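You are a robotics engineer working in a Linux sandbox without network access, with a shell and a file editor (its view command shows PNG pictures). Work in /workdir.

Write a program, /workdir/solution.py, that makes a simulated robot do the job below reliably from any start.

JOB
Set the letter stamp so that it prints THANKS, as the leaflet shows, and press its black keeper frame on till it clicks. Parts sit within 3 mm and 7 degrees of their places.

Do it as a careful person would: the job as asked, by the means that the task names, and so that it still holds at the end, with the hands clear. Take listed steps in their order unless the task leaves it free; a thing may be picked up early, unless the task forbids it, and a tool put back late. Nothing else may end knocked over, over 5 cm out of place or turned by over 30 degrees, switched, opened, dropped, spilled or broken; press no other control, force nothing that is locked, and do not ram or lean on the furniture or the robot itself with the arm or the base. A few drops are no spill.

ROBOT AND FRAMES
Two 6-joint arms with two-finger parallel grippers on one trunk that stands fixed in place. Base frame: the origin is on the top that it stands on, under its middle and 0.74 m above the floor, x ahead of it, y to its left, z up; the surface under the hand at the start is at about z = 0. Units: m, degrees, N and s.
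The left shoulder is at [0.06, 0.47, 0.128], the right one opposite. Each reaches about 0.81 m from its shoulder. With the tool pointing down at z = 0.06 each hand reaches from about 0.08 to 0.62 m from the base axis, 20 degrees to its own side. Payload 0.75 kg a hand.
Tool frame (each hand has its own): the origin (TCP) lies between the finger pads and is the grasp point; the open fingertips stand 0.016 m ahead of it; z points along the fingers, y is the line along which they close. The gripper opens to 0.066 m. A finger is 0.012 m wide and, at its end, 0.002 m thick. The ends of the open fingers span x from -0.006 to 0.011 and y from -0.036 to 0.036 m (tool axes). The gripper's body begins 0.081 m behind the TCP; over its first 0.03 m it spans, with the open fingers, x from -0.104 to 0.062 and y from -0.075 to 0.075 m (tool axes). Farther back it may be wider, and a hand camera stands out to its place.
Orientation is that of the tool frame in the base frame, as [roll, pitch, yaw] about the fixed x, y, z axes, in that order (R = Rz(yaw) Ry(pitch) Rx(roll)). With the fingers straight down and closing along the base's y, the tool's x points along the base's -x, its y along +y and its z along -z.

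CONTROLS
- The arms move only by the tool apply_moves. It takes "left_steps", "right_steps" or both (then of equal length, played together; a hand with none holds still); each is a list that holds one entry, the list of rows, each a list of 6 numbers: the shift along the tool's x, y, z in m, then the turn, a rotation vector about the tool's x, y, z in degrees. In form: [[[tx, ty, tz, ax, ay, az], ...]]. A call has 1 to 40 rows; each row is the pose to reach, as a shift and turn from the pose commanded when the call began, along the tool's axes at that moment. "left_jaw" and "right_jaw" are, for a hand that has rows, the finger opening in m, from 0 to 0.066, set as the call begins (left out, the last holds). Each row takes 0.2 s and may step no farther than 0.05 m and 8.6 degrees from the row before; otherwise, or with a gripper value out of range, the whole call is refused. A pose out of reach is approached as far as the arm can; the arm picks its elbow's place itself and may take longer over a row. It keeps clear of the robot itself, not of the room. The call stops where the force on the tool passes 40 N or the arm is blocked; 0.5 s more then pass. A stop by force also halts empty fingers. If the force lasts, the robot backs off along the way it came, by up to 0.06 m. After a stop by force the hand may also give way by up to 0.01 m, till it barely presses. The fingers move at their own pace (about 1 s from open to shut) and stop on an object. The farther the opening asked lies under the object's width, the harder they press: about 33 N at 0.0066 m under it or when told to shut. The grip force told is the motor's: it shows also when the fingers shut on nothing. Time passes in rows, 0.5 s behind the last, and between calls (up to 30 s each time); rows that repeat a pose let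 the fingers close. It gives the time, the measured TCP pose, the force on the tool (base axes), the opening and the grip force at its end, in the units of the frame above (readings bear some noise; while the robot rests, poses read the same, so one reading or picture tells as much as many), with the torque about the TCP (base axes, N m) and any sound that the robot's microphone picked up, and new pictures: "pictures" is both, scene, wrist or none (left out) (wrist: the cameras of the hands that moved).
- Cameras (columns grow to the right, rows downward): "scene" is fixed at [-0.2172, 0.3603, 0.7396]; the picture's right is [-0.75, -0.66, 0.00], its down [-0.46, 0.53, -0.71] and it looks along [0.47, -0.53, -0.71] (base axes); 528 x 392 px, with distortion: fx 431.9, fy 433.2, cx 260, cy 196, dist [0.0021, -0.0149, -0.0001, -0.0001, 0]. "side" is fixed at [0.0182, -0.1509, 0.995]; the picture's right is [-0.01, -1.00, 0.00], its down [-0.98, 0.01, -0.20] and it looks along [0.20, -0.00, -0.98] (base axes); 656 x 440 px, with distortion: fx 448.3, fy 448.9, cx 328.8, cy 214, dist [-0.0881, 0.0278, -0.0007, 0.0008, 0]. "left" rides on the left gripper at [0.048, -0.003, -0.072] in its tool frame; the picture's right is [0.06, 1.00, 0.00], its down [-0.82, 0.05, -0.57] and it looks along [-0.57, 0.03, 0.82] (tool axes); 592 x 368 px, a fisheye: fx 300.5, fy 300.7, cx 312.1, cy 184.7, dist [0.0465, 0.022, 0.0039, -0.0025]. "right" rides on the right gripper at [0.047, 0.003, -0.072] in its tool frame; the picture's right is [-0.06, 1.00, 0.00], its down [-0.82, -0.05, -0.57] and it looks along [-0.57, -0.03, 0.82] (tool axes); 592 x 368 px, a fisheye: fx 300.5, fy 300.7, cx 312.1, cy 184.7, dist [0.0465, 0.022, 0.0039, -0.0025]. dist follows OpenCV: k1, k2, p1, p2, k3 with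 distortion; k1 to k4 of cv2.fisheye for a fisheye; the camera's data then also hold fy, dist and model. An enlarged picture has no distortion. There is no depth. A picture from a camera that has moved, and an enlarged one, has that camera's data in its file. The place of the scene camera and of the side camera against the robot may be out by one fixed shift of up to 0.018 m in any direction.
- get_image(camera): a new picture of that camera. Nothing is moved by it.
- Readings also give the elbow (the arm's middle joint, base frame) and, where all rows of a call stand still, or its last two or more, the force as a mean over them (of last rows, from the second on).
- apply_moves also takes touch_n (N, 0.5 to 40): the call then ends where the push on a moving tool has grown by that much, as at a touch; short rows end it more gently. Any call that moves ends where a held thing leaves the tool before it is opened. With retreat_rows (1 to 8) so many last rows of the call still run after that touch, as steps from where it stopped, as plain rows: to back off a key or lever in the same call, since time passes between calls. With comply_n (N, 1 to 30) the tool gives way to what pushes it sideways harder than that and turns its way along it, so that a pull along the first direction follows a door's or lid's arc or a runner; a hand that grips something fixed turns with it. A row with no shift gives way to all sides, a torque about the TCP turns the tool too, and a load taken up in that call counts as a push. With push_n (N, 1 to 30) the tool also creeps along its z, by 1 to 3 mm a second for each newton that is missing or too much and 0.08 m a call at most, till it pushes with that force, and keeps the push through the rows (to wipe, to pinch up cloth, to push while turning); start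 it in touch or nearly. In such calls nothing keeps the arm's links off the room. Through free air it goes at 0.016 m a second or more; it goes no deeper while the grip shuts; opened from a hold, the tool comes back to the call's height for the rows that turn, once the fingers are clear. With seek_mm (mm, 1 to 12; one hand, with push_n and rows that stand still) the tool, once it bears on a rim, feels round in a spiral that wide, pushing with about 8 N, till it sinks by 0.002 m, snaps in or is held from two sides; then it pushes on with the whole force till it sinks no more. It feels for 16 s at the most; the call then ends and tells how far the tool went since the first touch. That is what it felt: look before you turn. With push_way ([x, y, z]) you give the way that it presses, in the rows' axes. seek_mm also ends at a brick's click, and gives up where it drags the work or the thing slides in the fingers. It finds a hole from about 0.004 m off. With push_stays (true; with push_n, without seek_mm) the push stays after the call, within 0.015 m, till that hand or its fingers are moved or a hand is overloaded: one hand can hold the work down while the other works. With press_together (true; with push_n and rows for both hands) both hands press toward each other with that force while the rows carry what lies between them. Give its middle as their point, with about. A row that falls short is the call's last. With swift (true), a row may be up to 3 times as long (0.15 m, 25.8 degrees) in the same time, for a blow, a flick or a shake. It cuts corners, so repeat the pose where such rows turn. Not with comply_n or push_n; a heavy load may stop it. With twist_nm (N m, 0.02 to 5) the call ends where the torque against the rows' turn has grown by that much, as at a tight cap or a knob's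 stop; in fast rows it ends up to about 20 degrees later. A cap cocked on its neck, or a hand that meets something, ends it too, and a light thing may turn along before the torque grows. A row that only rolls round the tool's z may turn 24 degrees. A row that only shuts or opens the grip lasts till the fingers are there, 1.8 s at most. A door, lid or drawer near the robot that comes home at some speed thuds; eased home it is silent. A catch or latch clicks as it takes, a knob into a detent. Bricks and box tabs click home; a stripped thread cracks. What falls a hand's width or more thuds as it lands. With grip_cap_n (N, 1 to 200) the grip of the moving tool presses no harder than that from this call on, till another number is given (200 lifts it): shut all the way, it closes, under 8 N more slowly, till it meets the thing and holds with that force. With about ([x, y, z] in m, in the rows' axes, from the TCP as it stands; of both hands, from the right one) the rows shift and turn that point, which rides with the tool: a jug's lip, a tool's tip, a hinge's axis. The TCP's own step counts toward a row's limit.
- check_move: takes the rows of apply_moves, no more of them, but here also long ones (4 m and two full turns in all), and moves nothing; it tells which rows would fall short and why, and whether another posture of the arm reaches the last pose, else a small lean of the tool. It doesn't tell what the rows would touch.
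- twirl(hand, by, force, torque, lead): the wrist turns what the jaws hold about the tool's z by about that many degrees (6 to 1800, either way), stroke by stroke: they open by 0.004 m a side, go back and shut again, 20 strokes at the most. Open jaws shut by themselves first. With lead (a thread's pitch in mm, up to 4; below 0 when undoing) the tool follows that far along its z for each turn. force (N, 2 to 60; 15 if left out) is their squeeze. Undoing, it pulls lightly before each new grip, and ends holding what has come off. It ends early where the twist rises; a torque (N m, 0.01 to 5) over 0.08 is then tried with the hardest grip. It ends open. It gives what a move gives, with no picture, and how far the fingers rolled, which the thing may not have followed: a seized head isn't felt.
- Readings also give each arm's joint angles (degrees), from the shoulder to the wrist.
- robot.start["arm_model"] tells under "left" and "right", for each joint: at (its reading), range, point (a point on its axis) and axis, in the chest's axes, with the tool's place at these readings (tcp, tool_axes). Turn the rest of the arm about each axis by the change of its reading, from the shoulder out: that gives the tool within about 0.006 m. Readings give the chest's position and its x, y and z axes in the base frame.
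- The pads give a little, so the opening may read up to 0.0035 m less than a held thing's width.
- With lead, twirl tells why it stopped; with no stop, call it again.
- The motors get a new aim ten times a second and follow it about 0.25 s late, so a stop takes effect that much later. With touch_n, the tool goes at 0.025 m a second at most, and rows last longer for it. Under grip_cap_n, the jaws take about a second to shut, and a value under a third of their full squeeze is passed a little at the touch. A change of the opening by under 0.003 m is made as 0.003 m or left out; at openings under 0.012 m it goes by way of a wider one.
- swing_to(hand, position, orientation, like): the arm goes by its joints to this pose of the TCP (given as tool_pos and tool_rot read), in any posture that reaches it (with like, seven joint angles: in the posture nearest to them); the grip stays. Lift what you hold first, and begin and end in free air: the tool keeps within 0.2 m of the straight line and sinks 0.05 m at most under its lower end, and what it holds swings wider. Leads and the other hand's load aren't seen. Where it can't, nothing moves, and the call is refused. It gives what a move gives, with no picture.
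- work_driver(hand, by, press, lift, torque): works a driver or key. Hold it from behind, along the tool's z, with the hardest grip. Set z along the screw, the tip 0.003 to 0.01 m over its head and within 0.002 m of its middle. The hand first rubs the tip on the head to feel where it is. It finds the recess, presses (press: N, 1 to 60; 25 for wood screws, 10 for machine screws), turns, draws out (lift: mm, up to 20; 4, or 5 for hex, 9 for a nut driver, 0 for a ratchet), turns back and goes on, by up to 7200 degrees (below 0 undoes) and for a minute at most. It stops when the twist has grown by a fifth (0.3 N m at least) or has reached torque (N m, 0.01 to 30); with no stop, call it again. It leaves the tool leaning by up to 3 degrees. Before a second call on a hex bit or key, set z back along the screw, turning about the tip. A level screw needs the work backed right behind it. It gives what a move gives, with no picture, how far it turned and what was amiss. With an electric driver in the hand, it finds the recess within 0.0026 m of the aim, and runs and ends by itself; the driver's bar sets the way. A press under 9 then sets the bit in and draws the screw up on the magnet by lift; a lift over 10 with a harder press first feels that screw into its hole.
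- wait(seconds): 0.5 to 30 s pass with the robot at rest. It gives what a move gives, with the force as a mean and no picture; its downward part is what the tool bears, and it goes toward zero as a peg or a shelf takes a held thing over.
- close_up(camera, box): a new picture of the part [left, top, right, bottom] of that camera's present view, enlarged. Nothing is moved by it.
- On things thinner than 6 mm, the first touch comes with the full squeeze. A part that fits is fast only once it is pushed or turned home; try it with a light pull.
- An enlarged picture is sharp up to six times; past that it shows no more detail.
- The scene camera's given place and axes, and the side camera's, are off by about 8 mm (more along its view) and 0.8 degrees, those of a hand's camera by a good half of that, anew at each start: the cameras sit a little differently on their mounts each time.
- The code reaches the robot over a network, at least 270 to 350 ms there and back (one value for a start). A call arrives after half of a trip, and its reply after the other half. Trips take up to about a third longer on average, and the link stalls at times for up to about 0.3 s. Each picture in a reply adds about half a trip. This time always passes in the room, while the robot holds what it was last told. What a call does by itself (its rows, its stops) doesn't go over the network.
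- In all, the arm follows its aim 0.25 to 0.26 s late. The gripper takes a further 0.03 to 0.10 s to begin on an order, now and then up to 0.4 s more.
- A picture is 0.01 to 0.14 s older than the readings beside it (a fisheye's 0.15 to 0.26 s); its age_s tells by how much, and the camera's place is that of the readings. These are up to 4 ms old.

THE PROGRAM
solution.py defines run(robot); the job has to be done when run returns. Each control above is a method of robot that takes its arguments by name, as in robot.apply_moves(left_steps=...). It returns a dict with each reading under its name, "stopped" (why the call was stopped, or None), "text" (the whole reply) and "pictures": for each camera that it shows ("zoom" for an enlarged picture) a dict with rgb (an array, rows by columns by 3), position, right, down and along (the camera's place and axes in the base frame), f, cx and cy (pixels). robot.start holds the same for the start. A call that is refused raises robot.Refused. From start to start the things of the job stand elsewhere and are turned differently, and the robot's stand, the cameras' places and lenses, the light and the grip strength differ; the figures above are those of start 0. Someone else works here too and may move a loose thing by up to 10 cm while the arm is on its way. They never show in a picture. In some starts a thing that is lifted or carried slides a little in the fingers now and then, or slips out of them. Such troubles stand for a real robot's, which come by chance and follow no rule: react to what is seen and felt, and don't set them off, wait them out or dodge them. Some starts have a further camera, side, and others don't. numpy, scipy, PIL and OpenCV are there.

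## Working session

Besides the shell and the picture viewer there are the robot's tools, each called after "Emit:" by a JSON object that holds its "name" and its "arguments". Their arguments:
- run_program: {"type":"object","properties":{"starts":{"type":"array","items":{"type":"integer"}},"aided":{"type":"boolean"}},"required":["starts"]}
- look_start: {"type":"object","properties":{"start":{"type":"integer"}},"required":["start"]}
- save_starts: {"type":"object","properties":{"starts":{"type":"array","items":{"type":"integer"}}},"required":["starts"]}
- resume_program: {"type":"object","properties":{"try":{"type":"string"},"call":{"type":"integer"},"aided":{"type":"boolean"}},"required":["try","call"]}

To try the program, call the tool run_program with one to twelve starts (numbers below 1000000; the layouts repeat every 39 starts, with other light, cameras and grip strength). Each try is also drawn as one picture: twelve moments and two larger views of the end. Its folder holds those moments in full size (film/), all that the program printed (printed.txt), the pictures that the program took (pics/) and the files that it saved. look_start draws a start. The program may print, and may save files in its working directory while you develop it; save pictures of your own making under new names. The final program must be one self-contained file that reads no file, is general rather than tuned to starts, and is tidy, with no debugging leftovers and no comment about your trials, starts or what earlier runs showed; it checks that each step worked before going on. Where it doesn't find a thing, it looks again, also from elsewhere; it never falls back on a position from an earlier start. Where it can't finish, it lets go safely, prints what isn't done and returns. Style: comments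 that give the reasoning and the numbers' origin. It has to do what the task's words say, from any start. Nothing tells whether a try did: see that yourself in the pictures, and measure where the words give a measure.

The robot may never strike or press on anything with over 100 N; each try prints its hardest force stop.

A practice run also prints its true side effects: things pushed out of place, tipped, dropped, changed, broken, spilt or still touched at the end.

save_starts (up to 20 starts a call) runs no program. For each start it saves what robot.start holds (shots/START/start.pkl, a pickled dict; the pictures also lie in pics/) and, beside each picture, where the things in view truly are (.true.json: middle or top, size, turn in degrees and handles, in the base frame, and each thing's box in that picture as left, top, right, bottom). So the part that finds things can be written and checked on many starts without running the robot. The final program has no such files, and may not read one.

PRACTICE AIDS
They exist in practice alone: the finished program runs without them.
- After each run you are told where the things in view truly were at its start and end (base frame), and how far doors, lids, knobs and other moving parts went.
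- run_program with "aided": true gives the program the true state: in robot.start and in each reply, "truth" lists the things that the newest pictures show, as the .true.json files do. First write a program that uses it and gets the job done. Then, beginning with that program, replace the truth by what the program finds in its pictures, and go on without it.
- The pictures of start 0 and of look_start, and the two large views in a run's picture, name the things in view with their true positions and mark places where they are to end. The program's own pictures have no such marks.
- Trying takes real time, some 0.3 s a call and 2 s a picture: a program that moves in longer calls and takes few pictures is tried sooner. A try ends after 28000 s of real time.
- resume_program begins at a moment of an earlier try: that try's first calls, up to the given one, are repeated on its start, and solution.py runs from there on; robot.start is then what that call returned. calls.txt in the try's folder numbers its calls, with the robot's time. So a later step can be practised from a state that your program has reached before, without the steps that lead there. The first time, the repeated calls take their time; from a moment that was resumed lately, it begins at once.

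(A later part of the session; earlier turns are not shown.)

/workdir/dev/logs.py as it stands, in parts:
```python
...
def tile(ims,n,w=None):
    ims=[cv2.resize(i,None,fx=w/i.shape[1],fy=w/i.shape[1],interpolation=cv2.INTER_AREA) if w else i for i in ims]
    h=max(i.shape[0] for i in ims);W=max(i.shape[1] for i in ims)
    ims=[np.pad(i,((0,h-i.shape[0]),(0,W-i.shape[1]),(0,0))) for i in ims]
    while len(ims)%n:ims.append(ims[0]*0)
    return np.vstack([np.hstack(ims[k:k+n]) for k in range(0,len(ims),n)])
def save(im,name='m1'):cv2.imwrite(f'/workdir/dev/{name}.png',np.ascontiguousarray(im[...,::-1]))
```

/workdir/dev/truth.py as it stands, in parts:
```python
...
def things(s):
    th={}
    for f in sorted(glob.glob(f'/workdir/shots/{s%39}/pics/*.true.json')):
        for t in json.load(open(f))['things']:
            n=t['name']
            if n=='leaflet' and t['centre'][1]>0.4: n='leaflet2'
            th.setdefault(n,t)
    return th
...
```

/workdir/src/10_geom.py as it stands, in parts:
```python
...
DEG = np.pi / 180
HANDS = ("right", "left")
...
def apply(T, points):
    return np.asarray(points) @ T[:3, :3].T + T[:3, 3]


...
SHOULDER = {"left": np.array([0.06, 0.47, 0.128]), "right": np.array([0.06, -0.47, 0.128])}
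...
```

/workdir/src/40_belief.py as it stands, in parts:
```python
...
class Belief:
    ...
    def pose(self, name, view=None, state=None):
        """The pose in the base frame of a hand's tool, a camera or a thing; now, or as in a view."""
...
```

```bash
cd /workdir; cat src/30_sight.py src/40_belief.py src/50_search.py
```

```text
# ---------------------------------------------------------------- fitting a shape to a picture

class View:
    """A picture of a hand camera. Plain pictures are fisheye and enlarged ones pinhole;
    both have the camera's own axes: x right, y down, z along."""

    def __init__(self, hand, picture, joints, width, held=()):
        self.hand, self.lens, self.joints, self.width, self.held = hand, picture, joints, width, list(held)
        self.rgb = picture["rgb"].astype(np.float32)
        self.smooth = cv2.GaussianBlur(self.rgb, (0, 0), 0.8)

    def project(self, points):
        lens, depth = self.lens, np.maximum(points[..., 2], 1e-4)
        scale = 1 / depth
        if lens.get("model") == "fisheye":
            off = np.maximum(norm(points[..., :2]), 1e-9)
            angle = np.arctan2(off, depth)
            scale = angle * np.polyval(np.r_[lens["dist"][::-1], 1], angle ** 2) / off
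        return points[..., :2] * scale[..., None] * [lens["f"], lens.get("fy", lens["f"])] + [lens["cx"], lens["cy"]]

    def contains(self, pixels, margin=1):
        return ((pixels > margin) & (pixels < np.array(self.rgb.shape[1::-1]) - 1 - margin)).all(-1)

    def sample(self, image, pixels):
        return cv2.remap(image, pixels.astype(np.float32), None, cv2.INTER_LINEAR, borderMode=cv2.BORDER_REPLICATE)


def hidden(points, scene):
    """Which points (camera frame) lie behind a solid of the scene, a list of (shape, pose)."""
    out = np.zeros(len(points), bool)
    for shape, T in scene:
        eye = inverse(T)[:3, 3]
        rays = points @ T[:3, :3]
        for planes in shape.solids:
            rate = planes[:, :3] @ rays.T
            share = -(planes[:, :3] @ eye + planes[:, 3])[:, None] / np.where(rate == 0, 1e-12, rate)
            enters = np.where(rate < 0, share, 0).max(0)
            leaves = np.where(rate < 0, 1, share).min(0)
            out |= enters < np.minimum(leaves, 1)
    return out


class Outline:
    """The edges of a shape that show in a view when it has the pose T in the camera's frame."""

    def __init__(self, view, shape, T, scene):
        points, along, outward = (shape.edges[:, k:k + 3] for k in (0, 3, 6))
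        here = apply(T, points)
        pixels = view.project(here)
        shown = view.contains(pixels, 4) & ~hidden(here, [(shape, T)])
        for way in (-1, 1):      # an edge right beside another thing's outline would be mistaken for it
            shown &= ~hidden(apply(T, points + way * 0.8 * MM * (outward + along)), scene)
        points, along, outward, here = points[shown], along[shown], outward[shown], here[shown]
        self.view, self.pixels, self.contrast = view, pixels[shown], shape.edges[shown, 9]
        # How a point's picture moves as the point moves along the shape's axes.
        flow = np.stack([view.project(here + 1e-5 * axis) - self.pixels for axis in T[:3, :3].T], -1) / 1e-5
        self.along = np.einsum("nij,nj->ni", flow, along)
        self.along /= norm(self.along)[:, None] + 1e-9
        self.across = self.along[:, ::-1] * [1, -1]
        gain = np.einsum("ni,nij->nj", self.across, flow)
        side = np.where((gain * outward).sum(1) < 0, -1, 1)[:, None]
        self.across, gain = self.across * side, gain * side
        self.slope = np.c_[gain, np.cross(points, gain)]      # pixels outward for a twist of the shape
        self.scale = view.lens["f"] / norm(T[:3, 3])          # pixels a metre

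    def strengths(self, reach):
        """Colour change a pixel across each edge, every half pixel from -reach to reach."""
        steps = np.arange(-2 * reach - 1, 2 * reach + 2)[None, :, None] / 2
        line = self.pixels[:, None] + steps * self.across[:, None]
        colours = np.mean([self.view.sample(self.view.smooth, line + k * self.along[:, None]) for k in (-2, 0, 2)], 0)
        change = colours[:, 2:] - colours[:, :-2]
        return norm(change) * (self.contrast[:, None] * change.sum(2) <= 0)

    def offsets(self, reach):
        """How far outward the picture's edge lies from each predicted one; nan where there is none."""
        strength = self.strengths(reach)
        steps = np.arange(-2 * reach, 2 * reach + 1) / 2
        peak = np.zeros_like(strength)
        peak[:, 1:-1] = (strength[:, 1:-1] >= np.maximum(strength[:, :-2], strength[:, 2:])) * strength[:, 1:-1]
        best = np.clip((np.sqrt(peak) * np.exp(-0.5 * (steps / reach) ** 2)).argmax(1), 1, len(steps) - 2)
        rows = np.arange(len(best))
        before, top, after = (strength[rows, best + k] for k in (-1, 0, 1))
        found = peak[rows, best] > FAINTEST_EDGE
        return np.where(found, steps[best] + 0.25 * (before - after) / np.minimum(before - 2 * top + after, -1e-6), np.nan)


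FAINTEST_EDGE = 2.5      # grey levels a pixel; the grain reaches about 2 after smoothing


def best_guess(outline, spread):
    """The twist, drawn from the covariance spread, that lays most edges on strong ones."""
    draws = np.random.default_rng(0).standard_normal((6000, 6)) @ np.linalg.cholesky(spread + 1e-12 * np.eye(6)).T
    reach = int(np.clip(3.5 * (draws[:200] @ outline.slope.T).std(0).max(), 3, 90))
    strength = np.sqrt(np.minimum(outline.strengths(reach), 30))
    best, rows = np.zeros(6), np.arange(len(strength))
    for twists, blur in ((1.3 * draws, reach / 8), (0.3 * draws[:1500], reach / 25), (0.1 * draws[:500], 0)):
        merit = cv2.GaussianBlur(strength, (0, 0), sigmaX=blur + 0.5, sigmaY=0.01)
        columns = np.rint(2 * ((best + twists) @ outline.slope.T + reach)).astype(int)
        best = best + twists[merit[rows, np.clip(columns, 0, 4 * reach)].sum(1).argmax()]
    return best


Fit = namedtuple("Fit", "pose information pull surprise share count")


def align(view, shape, expected, spread, scene, guess=None):
    """Lay a shape's edges on the picture's. Its pose in the camera's frame is expected with
    the covariance spread; a guess is where a search has just shown it. None if too little shows."""
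    T = expected if guess is None else guess
    outline = Outline(view, shape, T, scene)
    if len(outline.pixels) < 12:
        return None
    T = T @ from_twist(best_guess(outline, spread if guess is None else GUESS_SPREAD))
    prior = np.linalg.inv(spread + 1e-12 * np.eye(6))
    for millimetres in (1.2, 0.7, 0.4):
        outline = Outline(view, shape, T, scene)
        if len(outline.pixels) < 12:
            return None
        offsets = outline.offsets(int(np.ceil(1.5 + millimetres * MM * outline.scale)))
        found = np.isfinite(offsets)
        slope, offsets = outline.slope[found], offsets[found]
        noise = np.hypot(0.4, 0.15 * MM * outline.scale)
        away, step = to_twist(inverse(expected) @ T), np.zeros(6)
        for lenience in (3, 2, 1, 1):
            # Neighbouring points share their errors, so each counts for a third.
            weights = 1 / (3 * noise ** 2 + 3 * ((offsets - slope @ step) / lenience) ** 2)
            information = slope.T @ (slope * weights[:, None])
            step = np.linalg.solve(information + prior, slope.T @ (weights * offsets) - prior @ away)
        T = T @ from_twist(step)
    away = to_twist(inverse(expected) @ T)
    count = int((abs(offsets - slope @ step) < 2 * noise).sum())
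    return Fit(T, information, prior @ away, away @ prior @ away, count / len(found), count)


def spread_of(shift, height, tilt, turn):
    """Covariance of a twist from its standard deviations, in millimetres and degrees."""
    return np.diag(np.array([shift * MM, shift * MM, height * MM, tilt * DEG, tilt * DEG, turn * DEG]) ** 2)


GUESS_SPREAD = spread_of(1.5, 0, 0, 2.5)


# ---------------------------------------------------------------- what the robot believes

class Belief:
    """A Kalman filter over each arm's joint errors, each hand camera's seat and each thing's pose.

    The hands truly lie degrees off their readings. Every sighting of a thing that stands level on
    the table tells how far, so the filter calibrates the arms while it tracks the things."""

    JOINT_ERROR = np.array([1, 1, 1, 3, 3, 3]) * DEG      # before any sighting; mostly in the wrist
    DRIFT = 0.12 * DEG                                    # its change over a radian of travel
    CAMERA_ERROR = spread_of(3, 5, 0.35, 0.35)
    TOO_SURPRISING = 40                                   # chi-square of 6 degrees of freedom

    def __init__(self):
        self.slots, self.things, self.joints, self.widths = {}, {}, {}, {}
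        self.state, self.spread = np.zeros(0), np.zeros((0, 0))
        self.start_over()

    def start_over(self):
        """Forget all things and all certainty, but keep the arms' errors as the best guess."""
        self.things, errors = {}, self.state.copy()
        for hand in HANDS:
            self.restart(hand, np.diag(self.JOINT_ERROR ** 2))
            self.restart(hand + " camera", self.CAMERA_ERROR)
        self.state[:len(errors)] = errors

    def restart(self, name, spread):
        if name not in self.slots:
            self.slots[name] = slice(len(self.state), len(self.state) + 6)
            self.state, self.spread = np.pad(self.state, (0, 6)), np.pad(self.spread, (0, 6))
        slot = self.slots[name]
        self.state[slot], self.spread[slot], self.spread[:, slot] = 0, 0, 0
        self.spread[slot, slot] = spread

    def loosen(self, name, spread):
        self.spread[self.slots[name], self.slots[name]] += spread

    def place(self, name, T, spread, carrier=None):
        """Put a thing at the pose T (base frame), from now on riding with a hand or another thing."""
        self.things[name] = (carrier, inverse(self.pose(carrier)) @ T)
        self.restart(name, spread)

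    def carrier(self, name):
        return self.things[name][0]

    def moved(self, hand, joints, width):
        travel = abs(joints - self.joints.get(hand, joints)).sum()
        self.joints[hand], self.widths[hand] = joints, width
        known = np.diag(self.spread)[self.slots[hand]] < self.JOINT_ERROR ** 2
        self.loosen(hand, np.diag(known * (self.DRIFT ** 2 * travel + (0.02 * DEG) ** 2)))

    def joint_errors(self, hand):
        return self.state[self.slots[hand]]

    def pose(self, name, view=None, state=None):
        """The pose in the base frame of a hand's tool, a camera or a thing; now, or as in a view."""
        if name is None:
            return np.eye(4)
        own = (self.state if state is None else state)[self.slots[name]]
        if name in HANDS:
            return tool_pose(name, (view.joints if view and view.hand == name else self.joints[name]) + own)
        hand = name.split()[0]
        carrier, seat = self.things.get(name) or (hand, CAMERA[hand])
        return self.pose(carrier, view, state) @ seat @ from_twist(own)

    def camera(self, view, state=None):
        return self.pose(view.hand + " camera", view, state)

    def seen_from(self, view, name, state=None):
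        return inverse(self.camera(view, state)) @ self.pose(name, view, state)

    def miss(self, view, name, seen, state):
        """The twist from a pose in a view to where a state has the thing, and its change with the state."""
        def twist(state):
            return to_twist(inverse(seen) @ self.seen_from(view, name, state))
        involved, link = {view.hand, view.hand + " camera"}, name
        while link is not None:
            involved.add(link)
            link = self.carrier(link) if link in self.things else None
        miss, slopes = twist(state), np.zeros((6, len(state)))
        for link in involved:
            for k in range(len(state))[self.slots[link]]:
                nudged = state.copy()
                nudged[k] += 1e-6
                slopes[:, k] = (twist(nudged) - miss) / 1e-6
        return miss, slopes

    def shape(self, name, view):
        if name in HANDS:
            return fingers_shape(round(view.width / MM, 1))
        return {"mount": MOUNT, "keeper": KEEPER}.get(name, BLOCK)

    def scene(self, view, name):
        """The fingers and the things near the named one, which may hide parts of it."""
        here = self.pose(name, view)[:3, 3]
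        others = [n for n in self.things if n != name and name not in HANDS and norm(self.pose(n, view)[:3, 3] - here) < 0.15]
        return [(self.shape(n, view), self.seen_from(view, n)) for n in others + [view.hand] if n != name]

    def fit(self, view, name, guess=None):
        """Fit a thing (or, by a hand's name, its fingers) in a view; guess is in the camera's frame."""
        expected = self.seen_from(view, name)
        slopes = self.miss(view, name, expected, self.state)[1]
        return align(view, self.shape(name, view), expected, slopes @ self.spread @ slopes.T, self.scene(view, name), guess)

    def bearing(self, view, name, seen):
        """What a letter spotted from afar (camera's frame) tells: the ray to its face and, roughly, its turn."""
        face = np.array([0, 0, BLOCK_TOP - MM])
        ray = face - inverse(seen)[:3, 3]
        sideways = np.linalg.svd(ray[None])[2][1:] / (0.5 * MM + 0.002 * norm(ray))
        rows = np.vstack([np.c_[sideways, np.cross(face, sideways)], np.eye(6)[5] / (5 * DEG)])
        miss, slopes = self.miss(view, name, seen, self.state)
        prior = np.linalg.inv(slopes @ self.spread @ slopes.T + 1e-12 * np.eye(6))
        left = np.linalg.solve(prior + rows.T @ rows, prior @ miss)
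        return Fit(seen, rows.T @ rows, np.zeros(6), miss @ prior @ (miss - left), 1.0, 0)

    def absorb(self, view, name, fit):
        state, unit = self.state, np.eye(len(self.state))
        for _ in range(3):      # relinearised, as the first corrections are several degrees
            miss, slopes = self.miss(view, name, fit.pose, state)
            miss = miss - slopes @ (state - self.state)
            spread = np.linalg.solve(unit + self.spread @ slopes.T @ fit.information @ slopes, self.spread)
            state = self.state + spread @ slopes.T @ (fit.pull - fit.information @ miss)
        self.state, self.spread = state, (spread + spread.T) / 2

    def observe(self, view, name, guess=None, least=0.6):
        """Fit a thing in a view and, if at least that share of its edges agrees, believe it."""
        fit = self.fit(view, name, guess)
        if fit is None or fit.share < least or fit.surprise > self.TOO_SURPRISING:
            return False
        self.absorb(view, name, fit)
        return True


# ---------------------------------------------------------------- searching pictures from above

class Plan:
    """A level grid in the base frame; rows run along y and columns along x."""

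    def __init__(self, low, high, cell):
        self.low, self.cell = np.array(low, float), cell
        self.grid = np.stack(np.meshgrid(*(np.arange(a, b, cell) for a, b in zip(low, high))), -1)

    def index(self, places):
        cells = np.rint((np.asarray(places)[..., :2] - self.low) / self.cell).astype(int)
        return np.clip(cells[..., 1], 0, self.grid.shape[0] - 1), np.clip(cells[..., 0], 0, self.grid.shape[1] - 1)

    def look(self, belief, view, z):
        """A view laid on the plane at height z, and how steeply (a cosine, 0 if unseen) it sees each cell."""
        camera = belief.camera(view)
        points = apply(inverse(camera), np.dstack([self.grid, np.full(self.grid.shape[:2], z)]))
        pixels = view.project(points)
        steepness = (camera[2, 3] - z) / norm(points) * view.contains(pixels) * (points[..., 2] > 0.01)
        return view.sample(view.smooth, pixels), steepness * (view.sample(hand_cover(belief, view), pixels) < 0.01)


def hand_cover(belief, view):
    """The part of a picture that the fingers and what they hold cover."""
    cover = np.zeros(view.rgb.shape[:2], np.float32)
    for name in [view.hand] + view.held:
        T = belief.seen_from(view, name)
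        for corners in belief.shape(name, view).corners:
            # The lens bends straight edges, so each solid is drawn from a mesh of small triangles.
            for triangle in ConvexHull(corners).simplices:
                pixels = view.project(apply(T, MESH @ corners[triangle]))
                cv2.fillPoly(cover, [np.rint(np.clip(pixels, -3000, 3000)).astype(np.int32)], 1)
    return cv2.dilate(cover, np.ones((7, 7)))


MESH = np.vstack([np.linspace(a, b, 8) for a, b in zip(np.eye(3), np.roll(np.eye(3), -1, 0))])


def peaks(score, apart, least, most):
    """Rows and columns of a map's highest local peaks."""
    found = np.argwhere((score >= cv2.dilate(score, np.ones((apart, apart)))) & (score > least))
    return found[np.argsort(-score[tuple(found.T)])[:most]]


def letter_bank():
    """Every letter's face at every 5 degrees and a pixel a millimetre, ready for normalised correlation."""
    faces, masks, labels = [], [], []
    for letter, strokes in STROKES.items():
        ink = np.zeros((250, 250), np.uint8)
        cv2.polylines(ink, [np.rint(np.array(s) * 10 + 125).astype(np.int32) for s in strokes], False, 1, 24)
        face, mask = np.full((250, 250), 0.3, np.float32), np.zeros((250, 250), np.float32)
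        face[35:215, 55:195], mask[25:225, 45:205] = 1, 1
        face[55:195, 71:179] -= 0.8 * ink[55:195, 71:179]
        face = cv2.GaussianBlur(face, (0, 0), 8)
        for degrees in range(0, 360, 5):
            turn = cv2.getRotationMatrix2D((124.5, 124.5), -degrees, 1)
            small, inside = (cv2.resize(cv2.warpAffine(image, turn, (250, 250)), (25, 25), interpolation=cv2.INTER_AREA).ravel()
                             for image in (face, mask))
            inside = inside > 0.5
            small = (small - small[inside].mean()) * inside
            faces.append(small / norm(small))
            masks.append(inside)
            labels.append((letter, degrees * DEG))
    return np.array(faces), np.array(masks[:72], np.float32), labels


FACES, FACE_MASKS, FACE_LABELS = letter_bank()


def find_letters(belief, view):
    """The upright blocks in a view, as (likeness, letter, pose in the camera's frame), best first."""
    camera = belief.camera(view)
    height = camera[2, 3] - PLATE_TOP
    plan = Plan(camera[:2, 3] - 1.2 * height, camera[:2, 3] + 1.2 * height, MM)
    image, steepness = plan.look(belief, view, (PLATE_TOP + BLOCK_TOP) / 2)
    white = image.min(2)
    usable = cv2.erode((steepness > 0.62).astype(np.uint8), np.ones((17, 17)), borderValue=0)
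    usable[:16], usable[-16:], usable[:, :16], usable[:, -16:] = 0, 0, 0, 0
    plates = cv2.morphologyEx(white, cv2.MORPH_CLOSE, np.ones((5, 5)))
    blobs = (cv2.GaussianBlur(plates, (0, 0), 5) - cv2.GaussianBlur(plates, (0, 0), 12)) * usable
    found = []
    for row, column in peaks(blobs, 15, 3, 40):
        patches = np.lib.stride_tricks.sliding_window_view(white[row - 16:row + 17, column - 16:column + 17], (25, 25))
        patches = patches.reshape(81, -1)
        variance = patches ** 2 @ FACE_MASKS.T - (patches @ FACE_MASKS.T) ** 2 / FACE_MASKS.sum(1)
        likeness = patches @ FACES.T / np.tile(np.sqrt(np.maximum(variance, 1)), len(STROKES))
        shift, face = np.unravel_index(likeness.argmax(), likeness.shape)
        letter, yaw = FACE_LABELS[face]
        place = plan.grid[row + shift // 9 - 4, column + shift % 9 - 4]
        found.append((likeness.max(), letter, inverse(camera) @ pose(*place, 0, yaw)))
    return sorted((f for f in found if f[0] > LETTER_LIKENESS), key=lambda f: -f[0])


LETTER_LIKENESS = 0.5
```

```bash
cd /workdir; cat dev/core.py dev/logs.py dev/sv.py dev/rec.py dev/truth.py dev/d1.py dev/t.py; ls runs
```

```text
import glob
for f in sorted(glob.glob('/workdir/src/[1-6]*.py')):exec(compile(open(f).read(),f,'exec'))
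np.set_printoptions(linewidth=200,precision=2,suppress=True,sign=' ')
def draw(view,shape,T,scene=(),im=None,k=2,col=(0,255,0)):
    if im is None:im=cv2.resize((255*(view.rgb/255)**.7).astype(np.uint8),None,fx=k,fy=k,interpolation=cv2.INTER_CUBIC)
    for u in Outline(view,shape,T,scene).pixels:cv2.circle(im,tuple(int(v) for v in ((u+.5)*k-.5)*8),8,col,-1,cv2.LINE_AA,3)
    return im
import pickle,cv2,numpy as np,glob
def load(run):
    st,calls=pickle.load(open(glob.glob(f'/workdir/runs/*{run}')[-1]+'/calls.pkl','rb'))
    for n,kw,r in calls:
        for p in r['pictures'].values():p['rgb']=cv2.imdecode(p['rgb'],1)
    return st,calls
def shots(run):
    st,calls=load(run);last=st;out=[]
    for i,(n,kw,r) in enumerate(calls):
        if 'right_tool_pos' in r:last=r
        for k,p in r['pictures'].items():out.append(dict(hand=kw.get('camera',k),pic=p,read=last,truth=r.get('truth'),zoom=k=='zoom',call=i+1))
    return out
def tile(ims,n,w=None):
    ims=[cv2.resize(i,None,fx=w/i.shape[1],fy=w/i.shape[1],interpolation=cv2.INTER_AREA) if w else i for i in ims]
    h=max(i.shape[0] for i in ims);W=max(i.shape[1] for i in ims)
    ims=[np.pad(i,((0,h-i.shape[0]),(0,W-i.shape[1]),(0,0))) for i in ims]
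    while len(ims)%n:ims.append(ims[0]*0)
    return np.vstack([np.hstack(ims[k:k+n]) for k in range(0,len(ims),n)])
def save(im,name='m1'):cv2.imwrite(f'/workdir/dev/{name}.png',np.ascontiguousarray(im[...,::-1]))
from core import *
from logs import *
import truth,time,sys
COL=dict(T='red',H='orange',A='yellow',N='green',K='blue',S='purple',E='pink',Y='teal')
def true_of(r):
    th=truth.things(r);o={L:th.get(c+' letter block') for L,c in COL.items()};o['mount']=th.get('maple stamp mount');o['keeper']=th.get('black keeper frame')
    k=o['keeper']['centre'];o['E']=o['E'] or dict(centre=[k[0]-.057,k[1]+.2],turn=-90);o['Y']=o['Y'] or dict(centre=[k[0]-.057,k[1]-.14],turn=-90)
    return {k:np.r_[t['centre'][:2],[t[a] for a in t if 'turn' in a or 'yaw' in a][0]] for k,t in o.items() if t}
def rd(r,h):return joints_for(h,pose(*r[h+'_tool_pos'],*(np.array(r[h+'_tool_rot'])[::-1]*DEG))),r[h+'_width']
def views(run,B):
    for s in shots(run):
        for h in HANDS:B.moved(h,*rd(s['read'],h))
        yield View(s['hand'],s['pic'],*rd(s['read'],s['hand']))
FP=[]
if __name__=='__main__':
  for r in (2,5,35,37):
    B=Belief();tr=true_of(r);ims=[];print('start',r)
    for i,v in zip(range(7),views(f'011_start{r}',B)):
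        t=time.time();ok=B.observe(v,v.hand);F=find_letters(B,v);line=[]
        for sc,L,T in F:
            e=norm(T[:2,3]-tr[L][:2])*1e3;s=''
            if e>90 and sc>.62:
                u=v.project(apply(inverse(B.pose(v.hand+' camera',v))@T,[0,0,.029]));FP.append(cv2.putText(cv2.resize(cv2.getRectSubPix(v.rgb.astype(np.uint8),(60,60),tuple(u)),(150,150)),'%s %.2f'%(L,sc),(2,12),0,.45,(255,255,0)))
            if sc>.76 and e<90:
                if L not in B.things:B.place(L,T,spread_of(30,.1,.1,10))
                if L in SAME_UPSIDE_DOWN and T[:3,0]@B.pose(L)[:3,0]<0:T=T@pose(yaw=np.pi)
                f=B.bearing(v,L,T);s='/%.0f'%(f.surprise) if f else '/none'
                if f and f.share>.6 and f.surprise<40:B.absorb(v,L,f)
            if sc>.72:line.append('%s %.2f (%.0f)%s'%(L,sc,e,s))
        print(' ',v.hand[0],ok,'%.1fs'%(time.time()-t),' '.join(line[:8]))
        im=v.rgb.astype(np.uint8);im[hand_cover(B,v)>0,1]+=60;ims.append(im)
    for h in HANDS:print(h,B.joint_errors(h)/DEG,np.sqrt(np.diag(B.spread))[B.slots[h]]/DEG)
    print(' '.join('%s %s'%(L,((B.pose(L)[:2,3]-tr[L][:2])*1e3).round().astype(int)) for L in B.things))
  save(np.vstack([tile([ims[1],ims[4]],2),tile(FP[:24],8,148)]))


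# ---- development recorder (not part of the final program)
import pickle as _pickle, time as _time, traceback as _tb
class _Rec:
    def __init__(s,r):s._r=r;s.start=r.start;s.Refused=r.Refused;s.calls=[];s.t=0
    def __getattr__(s,n):
        def f(**kw):
            t=_time.process_time();r=getattr(s._r,n)(**kw);s.t+=_time.process_time()-t
            ex={k:v for k,v in r.items() if k not in('text','pictures','truth') and not k.startswith(('left_','right_','chest','clock','right joints allow','left joints allow')) and v is not None}
            if ex and n not in('close_up','get_image','check_move'):print('   #%d'%(len(s.calls)+1),n,str(ex)[:220])
            e=dict(r);e['pictures']={k:dict(p,rgb=cv2.imencode('.png',p['rgb'])[1]) for k,p in r.get('pictures',{}).items()}
            s.calls.append((n,kw,e));return r
        return f
_run=run
def run(robot):
    global REC
    REC=_Rec(robot)
    try:_run(REC)
    except Exception:print(_tb.format_exc()[-900:])
    finally:_pickle.dump(({k:v for k,v in robot.start.items() if k!='pictures'},REC.calls),open('calls.pkl','wb'))
import json,glob,pickle,numpy as np
def things(s):
    th={}
    for f in sorted(glob.glob(f'/workdir/shots/{s%39}/pics/*.true.json')):
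        for t in json.load(open(f))['things']:
            n=t['name']
            if n=='leaflet' and t['centre'][1]>0.4: n='leaflet2'
            th.setdefault(n,t)
    return th
def start(s): return pickle.load(open(f'/workdir/shots/{s}/start.pkl','rb'))
class Arm:
    def __init__(s,robot,hand):
        s.robot,s.hand=robot,hand
        s.read(robot.start);s.aim=s.T.copy()
        s.swing(raised(s.T,.02))
    def read(s,r):
        s.r=r
        s.T=pose(*r[s.hand+'_tool_pos'],*(np.array(r[s.hand+'_tool_rot'])[::-1]*DEG));s.q=joints_for(s.hand,s.T)
    def swing(s,T):
        r=s.robot.swing_to(hand=s.hand,position=T[:3,3].tolist(),orientation=Rotation.from_matrix(T[:3,:3]).as_euler('xyz',degrees=True).tolist())
        s.read(r);s.aim=T.copy()
    def go(s,T,**kw):
        aims=path_between(s.hand,s.aim,T);aims+=[aims[-1]]
        while aims:
            part,aims=aims[:40],aims[40:]
            rows=[(to_twist(inverse(s.aim)@a)*[1,1,1,1/DEG,1/DEG,1/DEG]).tolist() for a in part]
            r=s.robot.apply_moves(**{s.hand+'_steps':[rows]},**kw);s.aim=part[-1];s.read(r)
    def shot(s):return s.robot.get_image(camera=s.hand)
def run(robot):
    R=Arm(robot,'right');L=Arm(robot,'left');truth={}
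    def note(r):
        for t in r.get('truth',[]):truth[t['name']]=t
    note(robot.start)
    for y,p in ((.34,15),(.22,15),(.10,5)):
        L.go(pose(.27,y,.25,-90*DEG,p*DEG)@DOWN);r=L.shot();note(r)
    print(list(r.keys()))
    L.go(pose(.27,.40,.25,-90*DEG)@DOWN)
    for y,p in ((-.38,15),(-.27,15),(-.16,15),(-.05,0)):
        R.go(pose(.27,y,.25,90*DEG,p*DEG)@DOWN);note(R.shot())
    for c in ('yellow','green','purple','pink','teal','blue','red','orange'):
        t=truth.get(c+' letter block')
        if t is None or len(REC.calls)>27:continue
        p=np.array(t['centre']);d=p[:2]-SHOULDER['right'][:2]
        if not .3<norm(d)<.52 or p[0]>.38 or p[0]<.15:continue
        az=np.arctan2(d[1],d[0])
        R.go(pose(p[0],p[1],.2,az)@DOWN)
        R.go(pose(p[0],p[1],.10,az,20*DEG)@pose(.01)@DOWN);R.shot();robot.close_up(camera='right',box=[212,0,412,200])
        R.go(pose(p[0],p[1],.2,az)@DOWN)
from sv import *
M=[]
for r in (2,5,35,37):
    B=Belief();tr=true_of(r);V=[v for i,v in zip(range(7),views(f'011_start{r}',B))]
    for k in range(2):
        B.start_over();line=[]
        for v in V:
            B.moved(v.hand,v.joints,v.width);B.observe(v,v.hand)
            for sc,L,T in find_letters(B,v):
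                if sc<.8:continue
                if L not in B.things:B.place(L,B.camera(v)@T,spread_of(60,.1,.1,10))
                if L in SAME_UPSIDE_DOWN and T[:3,0]@B.seen_from(v,L)[:3,0]<0:T=T@pose(yaw=np.pi)
                f=B.bearing(v,L,T);line.append('%s%.0f'%(L,f.surprise))
                if f.surprise<40:B.absorb(v,L,f)
        print(r,' '.join(line),'|',' '.join('%s%s'%(L,((B.pose(L)[:2,3]-tr[L][:2])*1e3).round().astype(int)) for L in B.things))
    for h in HANDS:print('    ',h,B.joint_errors(h)/DEG,np.sqrt(np.diag(B.spread))[B.slots[h]]/DEG)
    P=Plan((-.02,-.48),(.62,.48),2*MM);ls=[P.look(B,v,.0) for v in V];st=np.array([l[1] for l in ls]);im=np.take_along_axis(np.array([l[0] for l in ls]),st.argmax(0)[None,...,None],0)[0]*(st.max(0)>.4)[...,None]
    M.append(im[::-1].astype(np.uint8))
save(tile(M,4))
003_start6
004_start6
005_start4
006_start4
007_start6
008_start13
008_start7
009_start14
009_start9
010_start14
011_start0
011_start2
011_start30
011_start35
011_start37
011_start5
```

View /workdir/dev/m1.png

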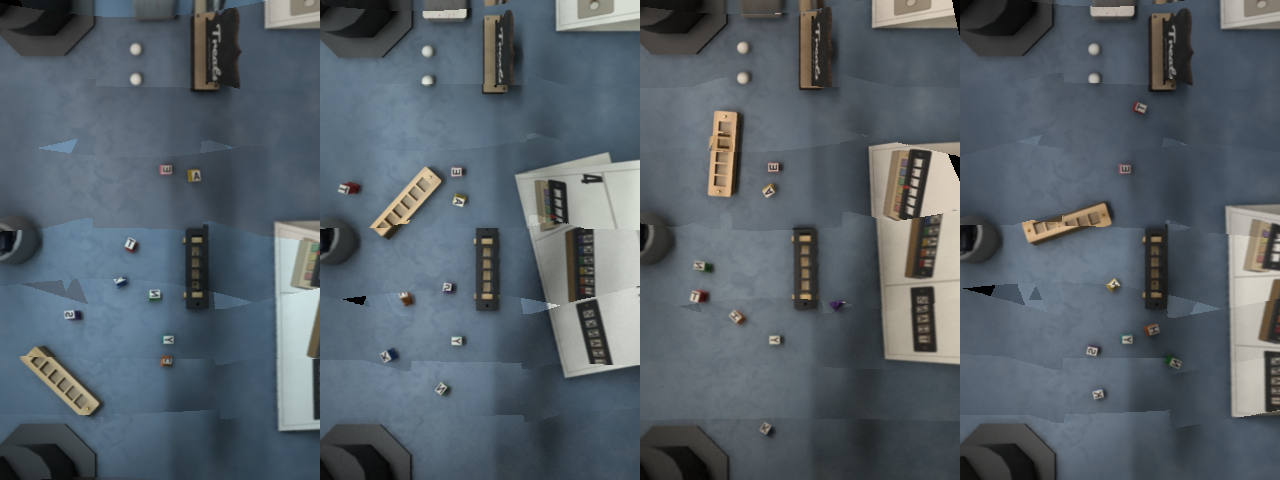

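View /workdir/start0/pics/000_scene.png

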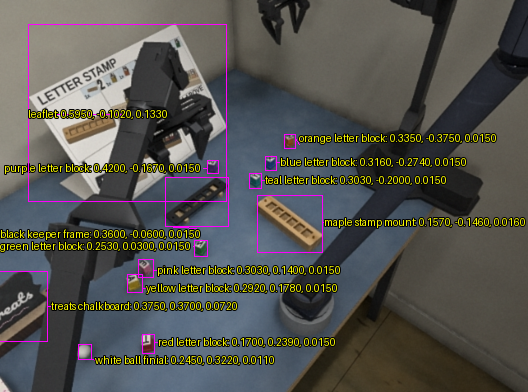

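```bash
cd /workdir; cat dev/c2.py; cat dev/lay.py | head -40; python3 -c "
import sys;sys.path.insert(0,'dev')
import truth,json
for n,t in truth.things(0).items():print(n,{k:v for k,v in t.items() if k not in('name','box')})
"; ls shots/0/pics
```

```text
np.set_printoptions(linewidth=200,precision=2,suppress=True,sign=' ')
class Arm:
    def __init__(s,robot,hand):
        s.robot,s.hand=robot,hand
        s.read(robot.start);s.aim=s.T.copy()
    def read(s,r):
        s.r=r
        s.T=pose(*r[s.hand+'_tool_pos'],*(np.array(r[s.hand+'_tool_rot'])[::-1]*DEG));s.q=joints_for(s.hand,s.T)
    def swing(s,T):
        r=s.robot.swing_to(hand=s.hand,position=T[:3,3].tolist(),orientation=Rotation.from_matrix(T[:3,:3]).as_euler('xyz',degrees=True).tolist())
        s.read(r);s.aim=T.copy()
    def send(s,aims,**kw):
        rows=[(to_twist(inverse(s.aim)@a)*[1,1,1,1/DEG,1/DEG,1/DEG]).tolist() for a in aims]
        r=s.robot.apply_moves(**{s.hand+'_steps':[rows]},**kw);s.aim=aims[-1];s.read(r)
def run(robot):
    A=Arm(robot,'right');B=Arm(robot,'left');B.swing(pose(.3,.3,.25)@DOWN)
    A.swing(pose(.25,-.2,.15)@DOWN)
    for c in ([.25,-.2],[.22,0.]):
        C=pose(*c,.08,.5)@DOWN
        A.send(path_between('right',A.aim,raised(C,.03)))
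        for n,hold in ((1,0),(3,1),(10,1),(3,8)):
            P=[];Q=[]
            for k in range(6):
                A.send([raised(C,.03)]*2)
                A.send([raised(C,.03*(1-(i+1)/n)) for i in range(n)]+[C]*hold)
                P.append((A.T-C)[:3,3]*1e3);Q.append((A.q-joints_for('right',C))/DEG)
            print(c,n,hold,'pos',np.mean(P,0),np.std(P,0),'q',np.mean(Q,0),np.std(Q,0))
        P=[];Q=[]
        for k in range(6):
            A.send([C]);P.append((A.T-C)[:3,3]*1e3);Q.append((A.q-joints_for('right',C))/DEG)
        print('still',np.mean(P,0),np.std(P,0),'q',np.mean(Q,0),np.std(Q,0))
        for j in (0,4):
            q=joints_for('right',C);out=[];P=[]
            for k in list(range(1,13))+list(range(11,-8,-1)):
                d=np.zeros(6);d[j]=k*.08*DEG;A.send([tool_pose('right',q+d)]);out.append((A.q-q)[j]/DEG);P.append((A.q-q)/DEG)
            print('joint',j,np.array(out),np.std(P,0))
import json,glob,pickle
for s in range(39):
    th={}
    for f in sorted(glob.glob(f'shots/{s}/pics/*.true.json')):
        for t in json.load(open(f))['things']:
            th[(t['name'],tuple(t['centre']))]=t
    st=pickle.load(open(f'shots/{s}/start.pkl','rb'))
    print('==',s,list(st['pictures']),st['left_tool_pos'],st['right_tool_pos'], 'shoulder',st['arm_model']['left']['point'][1], st['chest position'])
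    for (n,c),t in th.items():
        print('    ',n,c,t['size'],t['yaw'],t['tilt'],{k:v for k,v in t.items() if k not in('name','centre','size','yaw','tilt','box','foot_top_z')} or '')
maple stamp mount {'centre': [0.157, -0.146, 0.016], 'size': [0.166, 0.042, 0.031], 'yaw': -6.0, 'tilt': 0, 'foot_top_z': [0.0, 0.031]}
red letter block {'centre': [0.17, 0.239, 0.015], 'size': [0.018, 0.022, 0.03], 'yaw': 51.0, 'tilt': 0, 'foot_top_z': [0.0, 0.03]}
orange letter block {'centre': [0.335, -0.375, 0.015], 'size': [0.018, 0.022, 0.03], 'yaw': 160.0, 'tilt': 0, 'foot_top_z': [0.0, 0.03]}
yellow letter block {'centre': [0.292, 0.178, 0.015], 'size': [0.018, 0.022, 0.03], 'yaw': 157.0, 'tilt': 0, 'foot_top_z': [0.0, 0.03]}
green letter block {'centre': [0.253, 0.03, 0.015], 'size': [0.018, 0.022, 0.03], 'yaw': -166.0, 'tilt': 0, 'foot_top_z': [0.0, 0.03]}
blue letter block {'centre': [0.316, -0.274, 0.015], 'size': [0.018, 0.022, 0.03], 'yaw': 2.0, 'tilt': 0, 'foot_top_z': [0.0, 0.03]}
purple letter block {'centre': [0.42, -0.167, 0.015], 'size': [0.018, 0.022, 0.03], 'yaw': 114.0, 'tilt': 0, 'foot_top_z': [0.0, 0.03]}
black keeper frame {'centre': [0.36, -0.06, 0.015], 'size': [0.166, 0.042, 0.006], 'yaw': -90.0, 'tilt': 0, 'foot_top_z': [0.012, 0.018]}
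pink letter block {'centre': [0.303, 0.14, 0.015], 'size': [0.018, 0.022, 0.03], 'yaw': -90.0, 'tilt': 0, 'foot_top_z': [0.0, 0.03]}
teal letter block {'centre': [0.303, -0.2, 0.015], 'size': [0.018, 0.022, 0.03], 'yaw': -90.0, 'tilt': 0, 'foot_top_z': [0.0, 0.03]}
leaflet {'centre': [0.595, -0.102, 0.133], 'size': [0.42, 0.193, 0.265], 'yaw': -85.0, 'tilt': 0, 'foot_top_z': [0.0, 0.265]}
white ball finial {'centre': [0.245, 0.322, 0.011], 'size': [0.023, 0.023, 0.022], 'yaw': -90.0, 'tilt': 0, 'foot_top_z': [0.0, 0.022]}
treats chalkboard {'centre': [0.375, 0.37, 0.072], 'size': [0.13, 0.004, 0.13], 'yaw': -90.0, 'tilt': 0, 'foot_top_z': [0.007, 0.137]}
000_left.json
000_left.png
000_left.true.json
000_right.json
000_right.png
000_right.true.json
000_scene.json
000_scene.png
000_scene.true.json
000_side.json
000_side.png
000_side.true.json
```

```bash
cd /workdir/dev; cat > map.py <<'E'
from sv import *
import truth
ims=[]
for s in range(39):
    th=truth.things(s);im=np.full((300,215,3),255,np.uint8)
    P=lambda p:(np.c_[(np.array(p)[...,0]+.02)*300,(0.5-np.array(p)[...,1])*300]*4).astype(np.int32)
    def rect(c,l,w,yaw,col,f=True):
        T=pose(c[0],c[1],0,yaw*DEG);cv2.fillPoly(im,[P(apply(T,[[a*l/2,b*w/2,0] for a,b in((1,1),(1,-1),(-1,-1),(-1,1))]))],col,cv2.LINE_AA,2)
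    for h in HANDS:
        for r in(.2,.565):cv2.circle(im,tuple(P([SHOULDER[h]])[0]//4),int(r*300),(200,200,200),1,cv2.LINE_AA)
    cv2.circle(im,tuple(P([[0,0]])[0]//4),14,(0,0,0),-1)
    C=dict(red=(255,0,0),orange=(255,140,0),yellow=(210,210,0),green=(0,160,0),blue=(0,0,255),purple=(150,0,200),pink=(150,150,150),teal=(150,150,150))
    for n,t in th.items():
        col=C.get(n.split()[0],(0,0,0) if 'keeper' in n else (200,150,80) if 'mount' in n else (180,200,220))
        rect(t['centre'],max(t['size'][0],.01),max(t['size'][1],.01),t['yaw'],col)
    cv2.putText(im,str(s),(2,14),0,.5,(0,0,0));cv2.rectangle(im,(0,0),(214,299),(0,0,0));ims.append(im)
save(tile(ims,8))
E
python3 map.py
```

```text
(no output)
```

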